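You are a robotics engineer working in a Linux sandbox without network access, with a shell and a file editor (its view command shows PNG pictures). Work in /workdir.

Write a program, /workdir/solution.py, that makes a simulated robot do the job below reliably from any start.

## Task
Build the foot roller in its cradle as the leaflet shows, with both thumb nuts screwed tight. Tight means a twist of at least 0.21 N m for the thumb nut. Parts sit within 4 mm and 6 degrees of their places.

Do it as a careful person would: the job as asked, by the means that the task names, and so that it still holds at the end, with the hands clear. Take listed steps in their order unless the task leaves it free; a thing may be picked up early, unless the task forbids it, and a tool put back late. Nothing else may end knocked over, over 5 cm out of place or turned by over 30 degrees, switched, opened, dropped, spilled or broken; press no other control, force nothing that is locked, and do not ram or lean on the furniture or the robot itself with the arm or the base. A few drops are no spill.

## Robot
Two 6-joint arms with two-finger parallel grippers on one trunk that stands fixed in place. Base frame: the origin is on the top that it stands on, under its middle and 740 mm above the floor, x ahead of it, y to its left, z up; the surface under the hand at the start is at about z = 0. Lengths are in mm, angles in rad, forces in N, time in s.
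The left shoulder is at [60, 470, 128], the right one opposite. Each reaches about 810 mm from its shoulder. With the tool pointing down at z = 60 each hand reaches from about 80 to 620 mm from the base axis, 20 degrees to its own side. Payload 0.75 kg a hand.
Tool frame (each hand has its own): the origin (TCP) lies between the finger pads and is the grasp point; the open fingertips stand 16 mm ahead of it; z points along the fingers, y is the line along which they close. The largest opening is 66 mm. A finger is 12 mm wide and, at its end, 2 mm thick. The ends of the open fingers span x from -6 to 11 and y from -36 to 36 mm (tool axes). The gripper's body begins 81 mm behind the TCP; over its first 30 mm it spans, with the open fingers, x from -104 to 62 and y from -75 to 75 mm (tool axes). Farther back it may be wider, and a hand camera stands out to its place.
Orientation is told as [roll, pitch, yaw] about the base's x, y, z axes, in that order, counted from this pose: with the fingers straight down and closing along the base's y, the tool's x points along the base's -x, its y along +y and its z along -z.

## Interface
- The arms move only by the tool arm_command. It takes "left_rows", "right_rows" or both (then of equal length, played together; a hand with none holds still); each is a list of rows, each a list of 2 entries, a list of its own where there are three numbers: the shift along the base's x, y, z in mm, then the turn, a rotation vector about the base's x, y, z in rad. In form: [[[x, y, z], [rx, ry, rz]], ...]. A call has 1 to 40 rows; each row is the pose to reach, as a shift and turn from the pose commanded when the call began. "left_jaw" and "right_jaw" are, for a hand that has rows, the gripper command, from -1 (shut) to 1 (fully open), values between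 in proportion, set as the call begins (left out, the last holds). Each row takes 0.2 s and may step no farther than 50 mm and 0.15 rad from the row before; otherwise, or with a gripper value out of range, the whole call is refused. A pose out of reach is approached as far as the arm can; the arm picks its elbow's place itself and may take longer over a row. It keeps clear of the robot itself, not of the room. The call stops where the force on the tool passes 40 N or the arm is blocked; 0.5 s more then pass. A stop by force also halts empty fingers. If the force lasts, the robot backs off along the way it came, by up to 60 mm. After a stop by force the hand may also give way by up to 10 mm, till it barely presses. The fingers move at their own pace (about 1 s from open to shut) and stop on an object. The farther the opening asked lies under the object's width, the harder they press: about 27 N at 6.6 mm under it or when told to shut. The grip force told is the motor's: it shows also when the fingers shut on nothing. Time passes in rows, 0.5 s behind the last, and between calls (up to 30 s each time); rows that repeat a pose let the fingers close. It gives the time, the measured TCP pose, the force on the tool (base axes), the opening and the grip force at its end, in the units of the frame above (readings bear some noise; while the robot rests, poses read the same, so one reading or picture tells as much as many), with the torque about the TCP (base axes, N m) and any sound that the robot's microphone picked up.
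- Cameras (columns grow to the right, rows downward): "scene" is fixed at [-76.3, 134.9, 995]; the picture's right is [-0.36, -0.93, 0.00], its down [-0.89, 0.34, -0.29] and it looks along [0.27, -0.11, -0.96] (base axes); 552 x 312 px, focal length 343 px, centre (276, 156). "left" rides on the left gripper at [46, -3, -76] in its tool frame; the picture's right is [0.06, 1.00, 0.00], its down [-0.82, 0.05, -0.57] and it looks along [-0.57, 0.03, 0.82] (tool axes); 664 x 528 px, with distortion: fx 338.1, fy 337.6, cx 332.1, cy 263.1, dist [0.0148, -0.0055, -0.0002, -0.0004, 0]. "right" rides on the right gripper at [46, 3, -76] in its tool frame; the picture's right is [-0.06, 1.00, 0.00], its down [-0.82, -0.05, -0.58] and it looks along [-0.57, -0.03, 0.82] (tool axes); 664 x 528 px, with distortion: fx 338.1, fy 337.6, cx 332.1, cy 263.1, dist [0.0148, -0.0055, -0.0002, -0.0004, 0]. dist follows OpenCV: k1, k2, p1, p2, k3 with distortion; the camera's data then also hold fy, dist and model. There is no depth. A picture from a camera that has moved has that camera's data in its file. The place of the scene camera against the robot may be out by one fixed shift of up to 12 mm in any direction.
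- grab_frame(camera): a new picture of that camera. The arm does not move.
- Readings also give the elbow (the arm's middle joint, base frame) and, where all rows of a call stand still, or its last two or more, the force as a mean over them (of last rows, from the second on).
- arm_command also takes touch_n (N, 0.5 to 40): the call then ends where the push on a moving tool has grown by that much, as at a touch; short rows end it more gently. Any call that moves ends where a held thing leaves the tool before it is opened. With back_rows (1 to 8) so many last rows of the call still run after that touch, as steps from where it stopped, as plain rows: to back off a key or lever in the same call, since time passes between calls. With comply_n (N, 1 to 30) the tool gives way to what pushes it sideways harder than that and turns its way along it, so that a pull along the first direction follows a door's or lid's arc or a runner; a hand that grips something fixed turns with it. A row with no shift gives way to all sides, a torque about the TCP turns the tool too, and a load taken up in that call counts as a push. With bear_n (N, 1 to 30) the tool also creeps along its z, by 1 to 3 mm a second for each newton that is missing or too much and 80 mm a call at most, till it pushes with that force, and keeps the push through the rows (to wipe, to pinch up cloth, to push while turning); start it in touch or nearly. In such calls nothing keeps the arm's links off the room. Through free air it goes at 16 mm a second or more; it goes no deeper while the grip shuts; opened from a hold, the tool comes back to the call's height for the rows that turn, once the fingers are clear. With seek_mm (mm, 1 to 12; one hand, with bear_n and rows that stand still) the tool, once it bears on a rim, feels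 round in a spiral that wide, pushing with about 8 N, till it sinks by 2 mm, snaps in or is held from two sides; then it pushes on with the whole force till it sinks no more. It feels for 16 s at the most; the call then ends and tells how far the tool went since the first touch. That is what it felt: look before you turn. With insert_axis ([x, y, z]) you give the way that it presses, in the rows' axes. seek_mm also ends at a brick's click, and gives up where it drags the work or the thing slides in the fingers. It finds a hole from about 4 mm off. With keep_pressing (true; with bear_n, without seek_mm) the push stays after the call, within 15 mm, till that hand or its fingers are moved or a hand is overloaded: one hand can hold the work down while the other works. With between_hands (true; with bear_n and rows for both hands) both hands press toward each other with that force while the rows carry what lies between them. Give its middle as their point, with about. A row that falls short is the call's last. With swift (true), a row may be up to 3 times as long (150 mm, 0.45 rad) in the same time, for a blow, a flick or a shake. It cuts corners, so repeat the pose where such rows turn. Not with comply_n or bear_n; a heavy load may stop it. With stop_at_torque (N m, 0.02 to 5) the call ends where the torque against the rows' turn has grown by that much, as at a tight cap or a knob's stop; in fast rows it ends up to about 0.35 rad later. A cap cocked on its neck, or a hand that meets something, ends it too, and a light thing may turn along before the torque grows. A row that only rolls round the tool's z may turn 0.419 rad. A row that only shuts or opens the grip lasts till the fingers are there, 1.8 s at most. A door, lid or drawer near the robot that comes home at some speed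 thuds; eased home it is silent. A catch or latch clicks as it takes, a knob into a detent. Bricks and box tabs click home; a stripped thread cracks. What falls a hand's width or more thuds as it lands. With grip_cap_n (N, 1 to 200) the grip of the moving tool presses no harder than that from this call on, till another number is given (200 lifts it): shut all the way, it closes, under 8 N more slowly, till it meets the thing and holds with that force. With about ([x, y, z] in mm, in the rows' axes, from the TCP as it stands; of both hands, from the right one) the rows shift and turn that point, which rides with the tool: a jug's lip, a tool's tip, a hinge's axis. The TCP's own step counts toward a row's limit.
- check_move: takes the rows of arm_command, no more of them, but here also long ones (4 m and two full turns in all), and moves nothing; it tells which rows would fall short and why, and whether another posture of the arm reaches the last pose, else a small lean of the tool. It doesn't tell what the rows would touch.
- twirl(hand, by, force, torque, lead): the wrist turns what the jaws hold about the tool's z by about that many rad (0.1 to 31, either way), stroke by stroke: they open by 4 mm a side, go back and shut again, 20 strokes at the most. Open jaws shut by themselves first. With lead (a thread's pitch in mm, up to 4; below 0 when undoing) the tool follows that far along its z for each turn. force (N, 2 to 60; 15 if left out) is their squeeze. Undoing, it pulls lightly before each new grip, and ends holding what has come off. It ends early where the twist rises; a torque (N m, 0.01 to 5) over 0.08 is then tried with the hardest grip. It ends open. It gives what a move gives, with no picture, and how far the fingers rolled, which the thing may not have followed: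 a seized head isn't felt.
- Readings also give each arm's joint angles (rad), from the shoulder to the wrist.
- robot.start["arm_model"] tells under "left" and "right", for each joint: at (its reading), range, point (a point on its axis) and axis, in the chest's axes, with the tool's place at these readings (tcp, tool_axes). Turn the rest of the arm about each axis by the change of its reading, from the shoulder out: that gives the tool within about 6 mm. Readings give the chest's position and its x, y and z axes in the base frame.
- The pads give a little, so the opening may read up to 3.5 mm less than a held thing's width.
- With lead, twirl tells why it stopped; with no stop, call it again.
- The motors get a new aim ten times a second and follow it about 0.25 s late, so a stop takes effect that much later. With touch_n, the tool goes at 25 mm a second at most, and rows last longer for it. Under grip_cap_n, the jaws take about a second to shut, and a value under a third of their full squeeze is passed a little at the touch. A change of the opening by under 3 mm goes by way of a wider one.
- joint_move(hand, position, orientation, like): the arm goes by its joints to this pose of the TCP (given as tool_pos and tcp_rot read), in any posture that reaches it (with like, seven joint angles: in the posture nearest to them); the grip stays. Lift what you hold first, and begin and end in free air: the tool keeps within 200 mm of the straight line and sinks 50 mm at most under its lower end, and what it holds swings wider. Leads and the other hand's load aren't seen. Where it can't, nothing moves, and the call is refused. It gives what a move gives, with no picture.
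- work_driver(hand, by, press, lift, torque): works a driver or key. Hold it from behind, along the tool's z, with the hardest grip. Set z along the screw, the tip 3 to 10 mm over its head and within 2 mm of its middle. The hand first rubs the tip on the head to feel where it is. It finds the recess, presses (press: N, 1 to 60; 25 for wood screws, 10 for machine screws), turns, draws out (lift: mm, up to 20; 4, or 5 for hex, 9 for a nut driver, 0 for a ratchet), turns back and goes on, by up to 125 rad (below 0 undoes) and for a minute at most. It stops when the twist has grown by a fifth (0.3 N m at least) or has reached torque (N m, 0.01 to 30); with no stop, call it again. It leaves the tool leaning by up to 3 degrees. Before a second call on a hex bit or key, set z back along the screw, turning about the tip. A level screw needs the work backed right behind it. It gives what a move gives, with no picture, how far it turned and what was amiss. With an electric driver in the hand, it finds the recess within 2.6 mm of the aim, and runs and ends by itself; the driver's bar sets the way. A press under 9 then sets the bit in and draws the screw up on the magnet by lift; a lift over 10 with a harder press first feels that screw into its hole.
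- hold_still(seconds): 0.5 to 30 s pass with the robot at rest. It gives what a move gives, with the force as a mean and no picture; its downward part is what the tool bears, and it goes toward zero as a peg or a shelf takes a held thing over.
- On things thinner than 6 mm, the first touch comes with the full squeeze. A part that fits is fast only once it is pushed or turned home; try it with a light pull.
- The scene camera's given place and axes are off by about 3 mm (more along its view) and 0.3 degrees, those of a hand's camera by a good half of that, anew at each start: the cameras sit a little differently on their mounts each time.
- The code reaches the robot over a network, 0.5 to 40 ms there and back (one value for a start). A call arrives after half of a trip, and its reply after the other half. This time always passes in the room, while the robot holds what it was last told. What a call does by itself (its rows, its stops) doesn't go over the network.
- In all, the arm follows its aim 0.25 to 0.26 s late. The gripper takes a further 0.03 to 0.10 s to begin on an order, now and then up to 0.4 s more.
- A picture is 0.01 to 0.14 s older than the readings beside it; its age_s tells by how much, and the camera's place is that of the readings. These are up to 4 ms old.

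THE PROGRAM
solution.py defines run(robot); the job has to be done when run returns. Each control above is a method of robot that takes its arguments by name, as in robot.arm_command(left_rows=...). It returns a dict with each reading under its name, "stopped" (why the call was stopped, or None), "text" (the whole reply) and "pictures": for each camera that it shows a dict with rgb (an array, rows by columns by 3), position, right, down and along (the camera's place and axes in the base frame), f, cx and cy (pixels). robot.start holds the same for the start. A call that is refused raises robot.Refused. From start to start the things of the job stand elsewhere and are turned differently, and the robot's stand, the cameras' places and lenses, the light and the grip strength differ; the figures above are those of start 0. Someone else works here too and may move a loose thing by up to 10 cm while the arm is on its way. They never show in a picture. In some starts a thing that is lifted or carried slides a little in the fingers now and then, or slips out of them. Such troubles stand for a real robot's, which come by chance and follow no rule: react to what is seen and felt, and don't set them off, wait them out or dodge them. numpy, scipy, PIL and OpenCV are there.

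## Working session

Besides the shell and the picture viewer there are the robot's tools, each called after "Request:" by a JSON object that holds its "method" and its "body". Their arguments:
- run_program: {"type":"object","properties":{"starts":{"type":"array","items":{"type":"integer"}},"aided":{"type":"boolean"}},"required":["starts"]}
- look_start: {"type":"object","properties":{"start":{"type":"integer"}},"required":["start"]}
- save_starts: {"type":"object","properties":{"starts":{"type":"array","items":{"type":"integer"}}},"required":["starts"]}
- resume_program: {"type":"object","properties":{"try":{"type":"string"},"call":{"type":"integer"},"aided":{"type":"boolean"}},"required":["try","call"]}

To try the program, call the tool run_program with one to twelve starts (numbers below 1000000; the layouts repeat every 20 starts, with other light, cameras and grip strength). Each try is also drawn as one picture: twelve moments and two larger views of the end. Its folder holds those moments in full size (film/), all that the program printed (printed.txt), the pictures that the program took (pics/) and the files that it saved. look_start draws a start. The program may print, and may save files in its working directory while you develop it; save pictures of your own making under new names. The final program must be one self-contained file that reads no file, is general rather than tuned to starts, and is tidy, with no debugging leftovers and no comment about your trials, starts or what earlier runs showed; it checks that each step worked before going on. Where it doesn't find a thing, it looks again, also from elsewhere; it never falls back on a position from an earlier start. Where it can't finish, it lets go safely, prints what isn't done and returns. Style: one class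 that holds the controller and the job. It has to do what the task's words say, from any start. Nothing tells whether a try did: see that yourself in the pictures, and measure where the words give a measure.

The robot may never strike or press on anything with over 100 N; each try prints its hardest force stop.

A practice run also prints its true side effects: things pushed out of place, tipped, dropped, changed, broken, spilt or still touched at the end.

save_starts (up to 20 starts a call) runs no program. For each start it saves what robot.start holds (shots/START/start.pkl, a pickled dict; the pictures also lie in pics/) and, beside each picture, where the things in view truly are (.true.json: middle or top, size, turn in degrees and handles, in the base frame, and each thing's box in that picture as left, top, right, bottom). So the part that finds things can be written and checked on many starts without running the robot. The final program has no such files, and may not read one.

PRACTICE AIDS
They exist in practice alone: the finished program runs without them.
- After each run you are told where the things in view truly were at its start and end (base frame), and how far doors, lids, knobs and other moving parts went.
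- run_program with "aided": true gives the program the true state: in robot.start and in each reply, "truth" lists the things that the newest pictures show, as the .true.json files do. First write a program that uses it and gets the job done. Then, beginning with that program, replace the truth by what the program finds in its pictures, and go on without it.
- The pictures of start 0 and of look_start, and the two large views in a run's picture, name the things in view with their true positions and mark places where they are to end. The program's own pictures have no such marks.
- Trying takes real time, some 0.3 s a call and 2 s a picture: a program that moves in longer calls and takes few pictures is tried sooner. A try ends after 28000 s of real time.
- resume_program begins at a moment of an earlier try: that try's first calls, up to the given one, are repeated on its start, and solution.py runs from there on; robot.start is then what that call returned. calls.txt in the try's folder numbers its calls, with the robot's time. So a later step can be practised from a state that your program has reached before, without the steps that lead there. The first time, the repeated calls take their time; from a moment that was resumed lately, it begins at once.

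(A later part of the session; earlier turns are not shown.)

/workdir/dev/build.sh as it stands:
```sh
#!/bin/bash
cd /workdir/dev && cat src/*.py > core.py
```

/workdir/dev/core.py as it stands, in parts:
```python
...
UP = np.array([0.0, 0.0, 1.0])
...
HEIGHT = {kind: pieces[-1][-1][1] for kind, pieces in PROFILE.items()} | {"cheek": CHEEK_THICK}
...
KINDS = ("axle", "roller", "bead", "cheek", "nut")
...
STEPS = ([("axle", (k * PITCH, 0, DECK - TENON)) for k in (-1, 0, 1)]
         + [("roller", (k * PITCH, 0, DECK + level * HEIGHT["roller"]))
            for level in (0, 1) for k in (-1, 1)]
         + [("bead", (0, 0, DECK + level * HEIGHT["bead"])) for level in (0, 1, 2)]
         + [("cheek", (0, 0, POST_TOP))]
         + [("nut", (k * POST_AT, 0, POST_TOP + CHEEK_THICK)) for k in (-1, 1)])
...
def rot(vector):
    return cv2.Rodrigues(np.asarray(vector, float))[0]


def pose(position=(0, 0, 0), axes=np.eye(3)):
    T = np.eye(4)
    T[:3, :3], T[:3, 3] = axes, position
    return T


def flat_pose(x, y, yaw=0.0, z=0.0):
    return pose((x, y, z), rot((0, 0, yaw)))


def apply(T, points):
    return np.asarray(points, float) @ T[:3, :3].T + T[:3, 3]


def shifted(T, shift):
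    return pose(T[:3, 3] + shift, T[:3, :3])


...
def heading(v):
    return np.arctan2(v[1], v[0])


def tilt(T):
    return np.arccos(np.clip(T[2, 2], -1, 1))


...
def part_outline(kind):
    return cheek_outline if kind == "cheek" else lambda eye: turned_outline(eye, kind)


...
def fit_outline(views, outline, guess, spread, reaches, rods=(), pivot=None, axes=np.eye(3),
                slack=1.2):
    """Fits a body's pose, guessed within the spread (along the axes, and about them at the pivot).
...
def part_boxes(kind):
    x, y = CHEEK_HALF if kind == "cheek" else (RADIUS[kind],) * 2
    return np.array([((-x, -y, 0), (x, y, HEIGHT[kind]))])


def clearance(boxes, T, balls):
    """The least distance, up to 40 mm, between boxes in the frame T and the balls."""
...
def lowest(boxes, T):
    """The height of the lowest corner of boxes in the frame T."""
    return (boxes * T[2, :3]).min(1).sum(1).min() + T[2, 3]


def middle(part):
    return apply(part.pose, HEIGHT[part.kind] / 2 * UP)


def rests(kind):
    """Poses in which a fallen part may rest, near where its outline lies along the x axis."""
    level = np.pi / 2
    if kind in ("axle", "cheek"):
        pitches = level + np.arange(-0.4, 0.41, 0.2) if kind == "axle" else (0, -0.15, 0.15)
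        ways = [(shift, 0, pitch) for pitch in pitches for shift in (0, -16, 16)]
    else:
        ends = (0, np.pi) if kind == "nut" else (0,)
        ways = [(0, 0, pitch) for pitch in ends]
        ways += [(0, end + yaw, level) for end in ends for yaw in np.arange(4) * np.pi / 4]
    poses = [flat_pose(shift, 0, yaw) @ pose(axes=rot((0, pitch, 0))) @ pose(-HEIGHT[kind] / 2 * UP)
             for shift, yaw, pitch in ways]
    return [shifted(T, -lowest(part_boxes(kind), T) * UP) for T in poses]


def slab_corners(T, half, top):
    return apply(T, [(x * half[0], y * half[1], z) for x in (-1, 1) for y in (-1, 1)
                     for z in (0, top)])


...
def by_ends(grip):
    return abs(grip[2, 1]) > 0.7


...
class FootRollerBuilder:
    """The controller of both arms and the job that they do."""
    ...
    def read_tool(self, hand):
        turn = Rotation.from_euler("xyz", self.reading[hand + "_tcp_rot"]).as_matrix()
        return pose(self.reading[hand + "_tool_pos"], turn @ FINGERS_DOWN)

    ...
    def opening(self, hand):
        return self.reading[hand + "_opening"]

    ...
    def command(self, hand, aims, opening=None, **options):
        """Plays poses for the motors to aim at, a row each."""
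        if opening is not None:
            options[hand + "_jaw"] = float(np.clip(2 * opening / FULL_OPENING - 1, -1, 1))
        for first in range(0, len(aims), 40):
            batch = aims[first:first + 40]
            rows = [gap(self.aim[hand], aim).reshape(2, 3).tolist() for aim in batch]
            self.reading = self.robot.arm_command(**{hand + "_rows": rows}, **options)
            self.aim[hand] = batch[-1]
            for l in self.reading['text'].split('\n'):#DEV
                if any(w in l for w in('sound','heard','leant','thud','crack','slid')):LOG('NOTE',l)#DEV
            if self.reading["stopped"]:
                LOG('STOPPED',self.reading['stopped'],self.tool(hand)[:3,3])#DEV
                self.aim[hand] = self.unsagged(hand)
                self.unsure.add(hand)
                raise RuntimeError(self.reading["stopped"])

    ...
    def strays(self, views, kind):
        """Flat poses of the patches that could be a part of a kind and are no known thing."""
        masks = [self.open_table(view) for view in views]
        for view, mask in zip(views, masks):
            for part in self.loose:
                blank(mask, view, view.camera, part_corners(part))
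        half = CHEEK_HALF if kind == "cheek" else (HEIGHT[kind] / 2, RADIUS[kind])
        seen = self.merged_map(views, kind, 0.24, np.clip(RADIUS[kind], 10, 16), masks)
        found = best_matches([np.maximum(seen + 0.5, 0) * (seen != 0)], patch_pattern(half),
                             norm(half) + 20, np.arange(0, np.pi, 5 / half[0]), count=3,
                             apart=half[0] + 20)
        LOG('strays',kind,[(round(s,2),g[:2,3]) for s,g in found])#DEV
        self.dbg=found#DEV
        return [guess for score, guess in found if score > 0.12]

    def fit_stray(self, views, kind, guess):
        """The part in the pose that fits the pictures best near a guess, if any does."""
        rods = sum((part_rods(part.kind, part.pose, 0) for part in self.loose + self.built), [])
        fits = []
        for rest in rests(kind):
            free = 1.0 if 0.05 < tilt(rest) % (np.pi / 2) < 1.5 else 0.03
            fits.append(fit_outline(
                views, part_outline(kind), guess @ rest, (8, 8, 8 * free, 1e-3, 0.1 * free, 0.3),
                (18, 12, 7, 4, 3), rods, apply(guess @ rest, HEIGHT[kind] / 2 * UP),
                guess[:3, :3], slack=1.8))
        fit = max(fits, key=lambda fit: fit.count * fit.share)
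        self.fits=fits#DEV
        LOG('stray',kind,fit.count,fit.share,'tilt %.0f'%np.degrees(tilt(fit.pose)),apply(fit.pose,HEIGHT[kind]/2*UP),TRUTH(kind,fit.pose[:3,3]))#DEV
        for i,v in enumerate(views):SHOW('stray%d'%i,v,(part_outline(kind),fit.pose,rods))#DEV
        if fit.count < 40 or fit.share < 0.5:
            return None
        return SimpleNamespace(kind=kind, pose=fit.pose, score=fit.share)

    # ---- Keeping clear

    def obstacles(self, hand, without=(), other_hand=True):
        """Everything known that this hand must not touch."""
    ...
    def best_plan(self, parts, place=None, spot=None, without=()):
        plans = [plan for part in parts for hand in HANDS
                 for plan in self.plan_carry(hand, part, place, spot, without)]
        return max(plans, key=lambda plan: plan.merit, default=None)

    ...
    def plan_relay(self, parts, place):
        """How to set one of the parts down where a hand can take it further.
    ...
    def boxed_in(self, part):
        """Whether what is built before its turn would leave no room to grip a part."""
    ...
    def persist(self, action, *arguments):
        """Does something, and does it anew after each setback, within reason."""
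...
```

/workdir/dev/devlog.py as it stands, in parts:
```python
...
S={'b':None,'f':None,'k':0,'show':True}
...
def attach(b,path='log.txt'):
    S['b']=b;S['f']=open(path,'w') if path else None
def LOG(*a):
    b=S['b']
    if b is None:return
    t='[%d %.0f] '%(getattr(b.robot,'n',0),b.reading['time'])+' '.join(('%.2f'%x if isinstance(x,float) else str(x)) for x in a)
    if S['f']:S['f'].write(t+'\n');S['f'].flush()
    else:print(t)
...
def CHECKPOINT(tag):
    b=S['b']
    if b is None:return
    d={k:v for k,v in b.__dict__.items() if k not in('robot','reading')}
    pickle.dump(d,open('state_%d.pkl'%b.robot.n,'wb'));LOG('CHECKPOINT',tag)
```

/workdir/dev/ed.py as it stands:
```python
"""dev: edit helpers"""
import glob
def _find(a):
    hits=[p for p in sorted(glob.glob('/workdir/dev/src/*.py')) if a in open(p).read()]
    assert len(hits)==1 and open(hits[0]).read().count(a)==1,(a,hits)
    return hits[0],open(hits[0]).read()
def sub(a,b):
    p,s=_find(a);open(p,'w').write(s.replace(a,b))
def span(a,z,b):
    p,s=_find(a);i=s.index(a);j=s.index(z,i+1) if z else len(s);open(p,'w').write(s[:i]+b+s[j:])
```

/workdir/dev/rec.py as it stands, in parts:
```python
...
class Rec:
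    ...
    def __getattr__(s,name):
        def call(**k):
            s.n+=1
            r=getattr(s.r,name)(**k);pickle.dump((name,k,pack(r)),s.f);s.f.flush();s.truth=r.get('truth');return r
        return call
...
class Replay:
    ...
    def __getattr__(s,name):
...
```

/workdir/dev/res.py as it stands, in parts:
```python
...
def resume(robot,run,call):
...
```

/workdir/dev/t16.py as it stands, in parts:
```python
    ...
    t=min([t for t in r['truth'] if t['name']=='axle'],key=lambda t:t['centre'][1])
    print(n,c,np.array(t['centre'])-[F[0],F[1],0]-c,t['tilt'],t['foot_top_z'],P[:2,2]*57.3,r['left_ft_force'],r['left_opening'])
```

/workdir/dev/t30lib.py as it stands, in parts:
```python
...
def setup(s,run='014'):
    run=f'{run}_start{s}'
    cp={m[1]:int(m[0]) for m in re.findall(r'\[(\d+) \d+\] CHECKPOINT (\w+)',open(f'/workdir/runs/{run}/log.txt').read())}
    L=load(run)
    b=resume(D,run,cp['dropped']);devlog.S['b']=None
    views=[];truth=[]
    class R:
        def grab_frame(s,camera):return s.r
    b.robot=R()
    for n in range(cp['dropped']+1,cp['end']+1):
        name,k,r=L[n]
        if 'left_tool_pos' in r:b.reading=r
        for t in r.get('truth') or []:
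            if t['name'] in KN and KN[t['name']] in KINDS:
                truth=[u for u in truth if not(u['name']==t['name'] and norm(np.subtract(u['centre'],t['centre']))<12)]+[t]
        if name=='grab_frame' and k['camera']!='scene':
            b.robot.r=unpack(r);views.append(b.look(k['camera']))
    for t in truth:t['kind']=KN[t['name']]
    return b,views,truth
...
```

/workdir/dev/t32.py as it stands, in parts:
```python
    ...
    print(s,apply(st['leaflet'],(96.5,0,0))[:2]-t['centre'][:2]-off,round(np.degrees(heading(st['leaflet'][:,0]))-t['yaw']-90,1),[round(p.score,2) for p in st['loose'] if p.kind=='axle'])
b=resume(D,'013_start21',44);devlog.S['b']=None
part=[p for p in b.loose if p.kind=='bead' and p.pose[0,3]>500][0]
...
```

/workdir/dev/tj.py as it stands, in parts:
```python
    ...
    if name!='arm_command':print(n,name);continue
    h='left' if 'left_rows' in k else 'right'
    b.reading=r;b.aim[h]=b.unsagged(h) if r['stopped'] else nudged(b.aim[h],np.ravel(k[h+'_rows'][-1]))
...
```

```bash
cd /workdir/dev; python - <<'EOF'
from ed import *
span('def rests(kind):','def slab_corners(','''def resting(kind, pitch):
    """The pose of a part that is pitched along x and touches the table, its middle at the origin."""
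    T = pose(axes=rot((0, pitch, 0))) @ pose(-HEIGHT[kind] / 2 * UP)
    return shifted(T, -lowest(part_boxes(kind), T) * UP)


def rests(kind):
    """Poses to try for a fallen part whose patch lies along the x axis, as (pose, propped up)."""
    level, quarters = np.pi / 2, np.arange(8 if kind == "nut" else 4) * np.pi / 4
    if kind in ("axle", "cheek"):
        flat, slopes = (level, (0, -0.2, 0.2, -0.4, 0.4)) if kind == "axle" else (0, (0, -0.1, 0.1))
        ways = [(shift, 0, flat, slope) for slope in slopes for shift in (0, -16, 16)]
    else:
        ways = [(0, 0, end, 0) for end in quarters[::4]]
        ways += [(0, yaw, level, slope) for yaw in quarters for slope in (0, -0.2, 0.2)]
    return [(flat_pose(shift, 0, yaw) @ resting(kind, pitch + slope), slope != 0)
            for shift, yaw, pitch, slope in ways]


''')
span('''        for rest in rests(kind):''','''        self.fits=fits''','''        for rest, propped in rests(kind):
            spread = (8, 8, 8, 1e-3, 0.1, 0.3) if propped else (8, 8, 0.2, 1e-3, 1e-3, 0.3)
            fit = fit_outline(views, part_outline(kind), guess @ rest, spread, (18, 12, 7, 4, 3),
                              rods, apply(guess @ rest, HEIGHT[kind] / 2 * UP), guess[:3, :3], 1.8)
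            fits.append((fit.count * fit.share * (0.8 if propped else 1), fit))
        _, fit = max(fits, key=lambda entry: entry[0])
''')
sub('''        self.fits=fits#DEV
''','')
sub('''        self.dbg=found#DEV
''','')
sub('''        return SimpleNamespace(kind=kind, pose=fit.pose, score=fit.share)

    # ---- Keeping''','''        sunk = max(0, -lowest(part_boxes(kind), fit.pose) - 1)
        return SimpleNamespace(kind=kind, pose=shifted(fit.pose, sunk * UP), score=fit.share)

    # ---- Keeping''')
EOF
./build.sh; cat > drop.py <<'EOF'
from core import *
from rec import *
import devlog
from devlog import LOG
class Dropper(Rec):
    armed=False
    def arm_command(s,**k):
        call=Rec.__getattr__(s,'arm_command')
        hand='left' if 'left_rows' in k else 'right'
        rows=k[hand+'_rows'];held=s.b.held[hand]
        if not(s.armed and held and held.plan.spot is None and norm(rows[-1][0][:2])>60):return call(**k)
        s.armed=False
        far=[i for i in range(3,len(rows)-2) if norm(np.subtract(rows[i][0],rows[-1][0])[:2])>60] or [2]
        n=int(s.rng.choice(far))
        call(**{hand+'_rows':rows[:n]})
        a=rows[n-1]
        rest=[[np.subtract(r[0],a[0]).tolist(),Rotation.from_matrix(rot(r[1])@rot(a[1]).T).as_rotvec().tolist()] for r in rows[n:n+2]]
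        call(**{hand+'_rows':rest,hand+'_jaw':min(1,(s.b.opening(hand)+12)/33-1)})
        r=call(**{hand+'_rows':[[[0,0,0],[0,0,0]]]*3,hand+'_jaw':-1})
        LOG('DROPPED',held.kind,r[hand+'_tool_pos'])
        return dict(r,stopped='the held thing left the tool')
def run(robot,kinds=('nut','axle','bead','roller')):
    R=Dropper(robot);b=R.b=FootRollerBuilder(R);devlog.attach(b)
    R.rng=np.random.default_rng(int(abs(robot.start['left_ft_force'][0])*100+robot.start['left_tool_pos'][0]*10))
    b.screw_down=lambda *a:None
    insp=b.inspect;b.inspect=lambda h,k,p,**o:k=='nut' or insp(h,k,p,**o)
    b.persist(b.take_stock);devlog.CHECKPOINT('stock')
    b.persist(b.make_room)
    ax=R.rng.integers(3)
    for i in (0,1,2,3,4,7,8,11,12):
        kind,place=STEPS[i];place=np.array(place,float)
        if kind in('roller','bead') and not(any(p.kind=='axle' and p.place[0]==place[0] for p in b.built) and (i!=8 or any(p.kind=='bead' for p in b.built))):continue
        R.armed=kind in kinds and i in(ax,4,8,11)
        try:b.persist(b.fit_part,kind,place);devlog.CHECKPOINT(kind)
        except RuntimeError as e:
            LOG('FAILED',kind,e);print('FAILED',kind,e);b.persist(b.recover);b.last_seen={}
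EOF
cat > ../solution.py <<'EOF'
import sys,os; sys.path.insert(0,'/workdir/dev')
from drop import run
EOF
cat > t33.py <<'EOF'
from t30lib import *
import time,sys
np.set_printoptions(suppress=True,precision=2,linewidth=220,legacy='1.25')
b=resume(D,'013_start21',44);devlog.S['b']=None
def show(plan):return plan and (plan.hand,'pick lean %.2f'%(np.pi-tilt(plan.at@plan.pick)),by_ends(plan.pick),'frame' if plan.spot is None else (plan.spot[:2,3].round(),round(tilt(plan.spot),1),'put lean %.2f'%(np.pi-tilt(plan.spot@plan.put))))
def chain(part):
    place=np.array([p for k,p in STEPS if k==part.kind][1],float);o=[]
    for i in range(4):
        t=time.time();plan=b.best_plan([part],place) or b.plan_relay([part],place)
        o.append((show(plan),'%.0fs'%(time.time()-t)))
        if not plan or plan.spot is None:break
        part.pose=plan.spot
    return o
part=[p for p in b.loose if p.kind=='bead' and p.pose[0,3]>500][0]
print(b.boxed_in(part),chain(part))
rng=np.random.default_rng(0)
base=list(b.loose)
for kind,pitch in [('axle',1.5708)]*6+[('roller',1.5708)]*6+[('bead',1.5708)]*3+[('nut',1.5708)]*3+[('nut',np.pi)]*3:
    b.loose=[p for p in base if KINDS.index(p.kind)>=KINDS.index(kind)]
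    while 1:
        T=flat_pose(rng.uniform(0,520),rng.uniform(-450,450),rng.uniform(0,6.3))@resting(kind,pitch)
        if clearance(part_boxes(kind),T,b.obstacles('left',other_hand=False))>0:break
    part=SimpleNamespace(kind=kind,pose=T);b.loose.append(part)
    print(kind,middle(part).round(),round(heading(T[:,2]),1),chain(part),flush=True)
EOF
time python t33.py
```

```text
False [(('right', 'pick lean 0.45', False, (array([140., -30.]), 0.0, 'put lean 0.45')), '2s'), (('left', 'pick lean 0.00', False, 'frame'), '0s')]
axle [ 331. -207.    6.] 0.3 [(('right', 'pick lean 0.59', False, 'frame'), '0s')]
axle [  9. 282.   6.] -0.5 [(('left', 'pick lean 0.79', False, 'frame'), '0s')]
axle [486. 284.   6.] 0.0 [(('left', 'pick lean 0.10', False, (array([380.,  -2.]), 1.6, 'put lean 0.10')), '0s'), (('right', 'pick lean 0.59', False, 'frame'), '0s')]
axle [ 446. -420.    6.] -1.7 [(('right', 'pick lean 0.69', False, 'frame'), '0s')]
axle [156. -70.   6.] 0.2 [(('right', 'pick lean 0.10', False, (array([ 424., -314.]), 1.6, 'put lean 0.10')), '0s'), (('right', 'pick lean 0.79', False, 'frame'), '0s')]
axle [ 65. 154.   6.] -2.2 [(('left', 'pick lean 0.59', False, 'frame'), '0s')]
roller [510. 167.  19.] -2.2 [(None, '14s')]
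roller [ 358. -100.   19.] 0.9 [(('right', 'pick lean 0.10', False, (array([380., -25.]), 1.6, 'put lean 0.10')), '2s'), (('left', 'pick lean 0.89', False, (array([380.,   0.]), 0.0, 'put lean 0.69')), '1s'), (('left', 'pick lean 0.08', False, 'frame'), '0s')]
roller [375.  23.  19.] 2.0 [(('right', 'pick lean 0.59', False, (array([380.,   0.]), 0.0, 'put lean 0.99')), '1s'), (('left', 'pick lean 0.08', False, 'frame'), '0s')]
roller [253. 351.  19.] -0.4 [(('left', 'pick lean 0.00', False, (array([110., 155.]), 1.6, 'put lean 0.00')), '2s'), (('left', 'pick lean 0.59', False, (array([110., 180.]), 0.0, 'put lean 0.99')), '0s'), (('left', 'pick lean 0.00', False, 'frame'), '0s')]
roller [186.  64.  19.] 2.0 [(('left', 'pick lean 0.00', True, (array([380., -25.]), 1.6, 'put lean 0.00')), '3s'), (('left', 'pick lean 0.89', False, (array([380.,   0.]), 0.0, 'put lean 0.69')), '1s'), (('left', 'pick lean 0.08', False, 'frame'), '0s')]
roller [ 309. -146.   19.] 2.5 [(('right', 'pick lean 0.69', False, (array([380.,   0.]), 0.0, 'put lean 0.89')), '1s'), (('left', 'pick lean 0.08', False, 'frame'), '0s')]
bead [ 463. -246.   19.] -2.4 [(('right', 'pick lean 0.60', True, (array([380., -16.]), 1.6, 'put lean 0.00')), '2s'), (('right', 'pick lean 0.89', False, (array([380.,  30.]), 0.0, 'put lean 0.69')), '1s'), (('left', 'pick lean 0.00', False, 'frame'), '0s')]
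bead [ 44. 299.  19.] -1.3 [(('left', 'pick lean 0.69', False, (array([140.,  90.]), 0.0, 'put lean 0.89')), '1s'), (('left', 'pick lean 0.00', False, 'frame'), '0s')]
bead [124. 339.  19.] 0.4 [(('left', 'pick lean 0.89', False, (array([140.,  90.]), 0.0, 'put lean 0.69')), '1s'), (('left', 'pick lean 0.00', False, 'frame'), '0s')]
nut [ 175. -315.   15.] 2.8 [(('right', 'pick lean 0.99', False, (array([140.,   0.]), 0.0, 'put lean 0.59')), '0s'), (('left', 'pick lean 0.00', False, 'frame'), '0s')]
nut [ 414. -242.   15.] 0.3 [(('right', 'pick lean 0.20', False, (array([140., -70.]), 1.6, 'put lean 0.20')), '3s'), (('right', 'pick lean 0.59', False, (array([140., -60.]), 0.0, 'put lean 0.99')), '0s'), (('left', 'pick lean 0.00', False, 'frame'), '0s')]
nut [ 210. -271.   15.] 0.6 [(('right', 'pick lean 0.69', False, (array([140., -60.]), 0.0, 'put lean 0.89')), '0s'), (('left', 'pick lean 0.00', False, 'frame'), '0s')]
nut [ 302. -181.   11.] -2.0 [(('right', 'pick lean 0.89', False, (array([ 280., -180.]), 1.6, 'put lean 0.69')), '13s'), (('right', 'pick lean 0.59', False, (array([140., -60.]), 0.0, 'put lean 0.99')), '0s'), (('left', 'pick lean 0.00', False, 'frame'), '0s')]
nut [ 55. 116.  11.] -0.4 [(('right', 'pick lean 0.89', False, (array([103., -97.]), 1.6, 'put lean 0.69')), '23s'), (('right', 'pick lean 0.89', False, (array([140., -30.]), 0.0, 'put lean 0.69')), '0s'), (('left', 'pick lean 0.00', False, 'frame'), '0s')]
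nut [229. 409.  11.] -3.1 [(('left', 'pick lean 0.89', False, (array([100., 180.]), 1.6, 'put lean 0.69')), '18s'), (('left', 'pick lean 0.59', False, (array([110.,  90.]), 0.0, 'put lean 0.99')), '0s'), (('left', 'pick lean 0.00', False, 'frame'), '0s')]
real	1m34.995s
user	1m34.864s
sys	0m0.062s
```

```bash
cd /workdir && cat solution.py && ls dev dev/src && wc -l dev/src/*.py && cat dev/drop.py && cat dev/sol_dev.py && cat dev/build.sh
```

```text
import sys,os; sys.path.insert(0,'/workdir/dev')
from drop import run
dev:
__pycache__
build.sh
cache_11.pkl
cache_15.pkl
cache_17.pkl
cache_18.pkl
cache_2.pkl
cache_3.pkl
cache_4.pkl
cache_9.pkl
cal.pkl
core.py
devlog.py
drop.py
e1.py
e2.py
e3.py
ed.py
j.py
j2.py
k0.py
lib0.py
m.py
mont.py
rec.py
res.py
shares.py
sol_dev.py
src
src_013
t1.py
t10.py
t11.py
t12.py
t13.py
t14.py
t15.py
t16.py
t17.py
t18.py
t19.py
t2.py
t20.py
t21.py
t3.py
t30.py
t30lib.py
t31.py
t32.py
t33.py
t4.py
t5.py
t6.py
t7.py
t8.py
t9.py
tj.py
tw.py
v0.py

dev/src:
a_base.py
b_vision.py
c_room.py
d_ctrl.py
e_find.py
f_handle.py
g_job.py
  232 dev/src/a_base.py
  371 dev/src/b_vision.py
  187 dev/src/c_room.py
  260 dev/src/d_ctrl.py
  272 dev/src/e_find.py
  266 dev/src/f_handle.py
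  314 dev/src/g_job.py
 1902 total
from core import *
from rec import *
import devlog
from devlog import LOG
class Dropper(Rec):
    armed=False
    def arm_command(s,**k):
        call=Rec.__getattr__(s,'arm_command')
        hand='left' if 'left_rows' in k else 'right'
        rows=k[hand+'_rows'];held=s.b.held[hand]
        if not(s.armed and held and held.plan.spot is None and norm(rows[-1][0][:2])>60):return call(**k)
        s.armed=False
        far=[i for i in range(3,len(rows)-2) if norm(np.subtract(rows[i][0],rows[-1][0])[:2])>60] or [2]
        n=int(s.rng.choice(far))
        call(**{hand+'_rows':rows[:n]})
        a=rows[n-1]
        rest=[[np.subtract(r[0],a[0]).tolist(),Rotation.from_matrix(rot(r[1])@rot(a[1]).T).as_rotvec().tolist()] for r in rows[n:n+2]]
        call(**{hand+'_rows':rest,hand+'_jaw':min(1,(s.b.opening(hand)+12)/33-1)})
        r=call(**{hand+'_rows':[[[0,0,0],[0,0,0]]]*3,hand+'_jaw':-1})
        LOG('DROPPED',held.kind,r[hand+'_tool_pos'])
        return dict(r,stopped='the held thing left the tool')
def run(robot,kinds=('nut','axle','bead','roller')):
    R=Dropper(robot);b=R.b=FootRollerBuilder(R);devlog.attach(b)
    R.rng=np.random.default_rng(int(abs(robot.start['left_ft_force'][0])*100+robot.start['left_tool_pos'][0]*10))
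    b.screw_down=lambda *a:None
    insp=b.inspect;b.inspect=lambda h,k,p,**o:k=='nut' or insp(h,k,p,**o)
    b.persist(b.take_stock);devlog.CHECKPOINT('stock')
    b.persist(b.make_room)
    ax=R.rng.integers(3)
    for i in (0,1,2,3,4,7,8,11,12):
        kind,place=STEPS[i];place=np.array(place,float)
        if kind in('roller','bead') and not(any(p.kind=='axle' and p.place[0]==place[0] for p in b.built) and (i!=8 or any(p.kind=='bead' for p in b.built))):continue
        R.armed=kind in kinds and i in(ax,4,8,11)
        try:b.persist(b.fit_part,kind,place);devlog.CHECKPOINT(kind)
        except RuntimeError as e:
            LOG('FAILED',kind,e);print('FAILED',kind,e);b.persist(b.recover);b.last_seen={}
import sys,os; sys.path.insert(0,'/workdir/dev')
from core import *
from rec import *
import devlog
def run(robot):
    b=FootRollerBuilder(Rec(robot));devlog.attach(b);b.build()
#!/bin/bash
cd /workdir/dev && cat src/*.py > core.py
```

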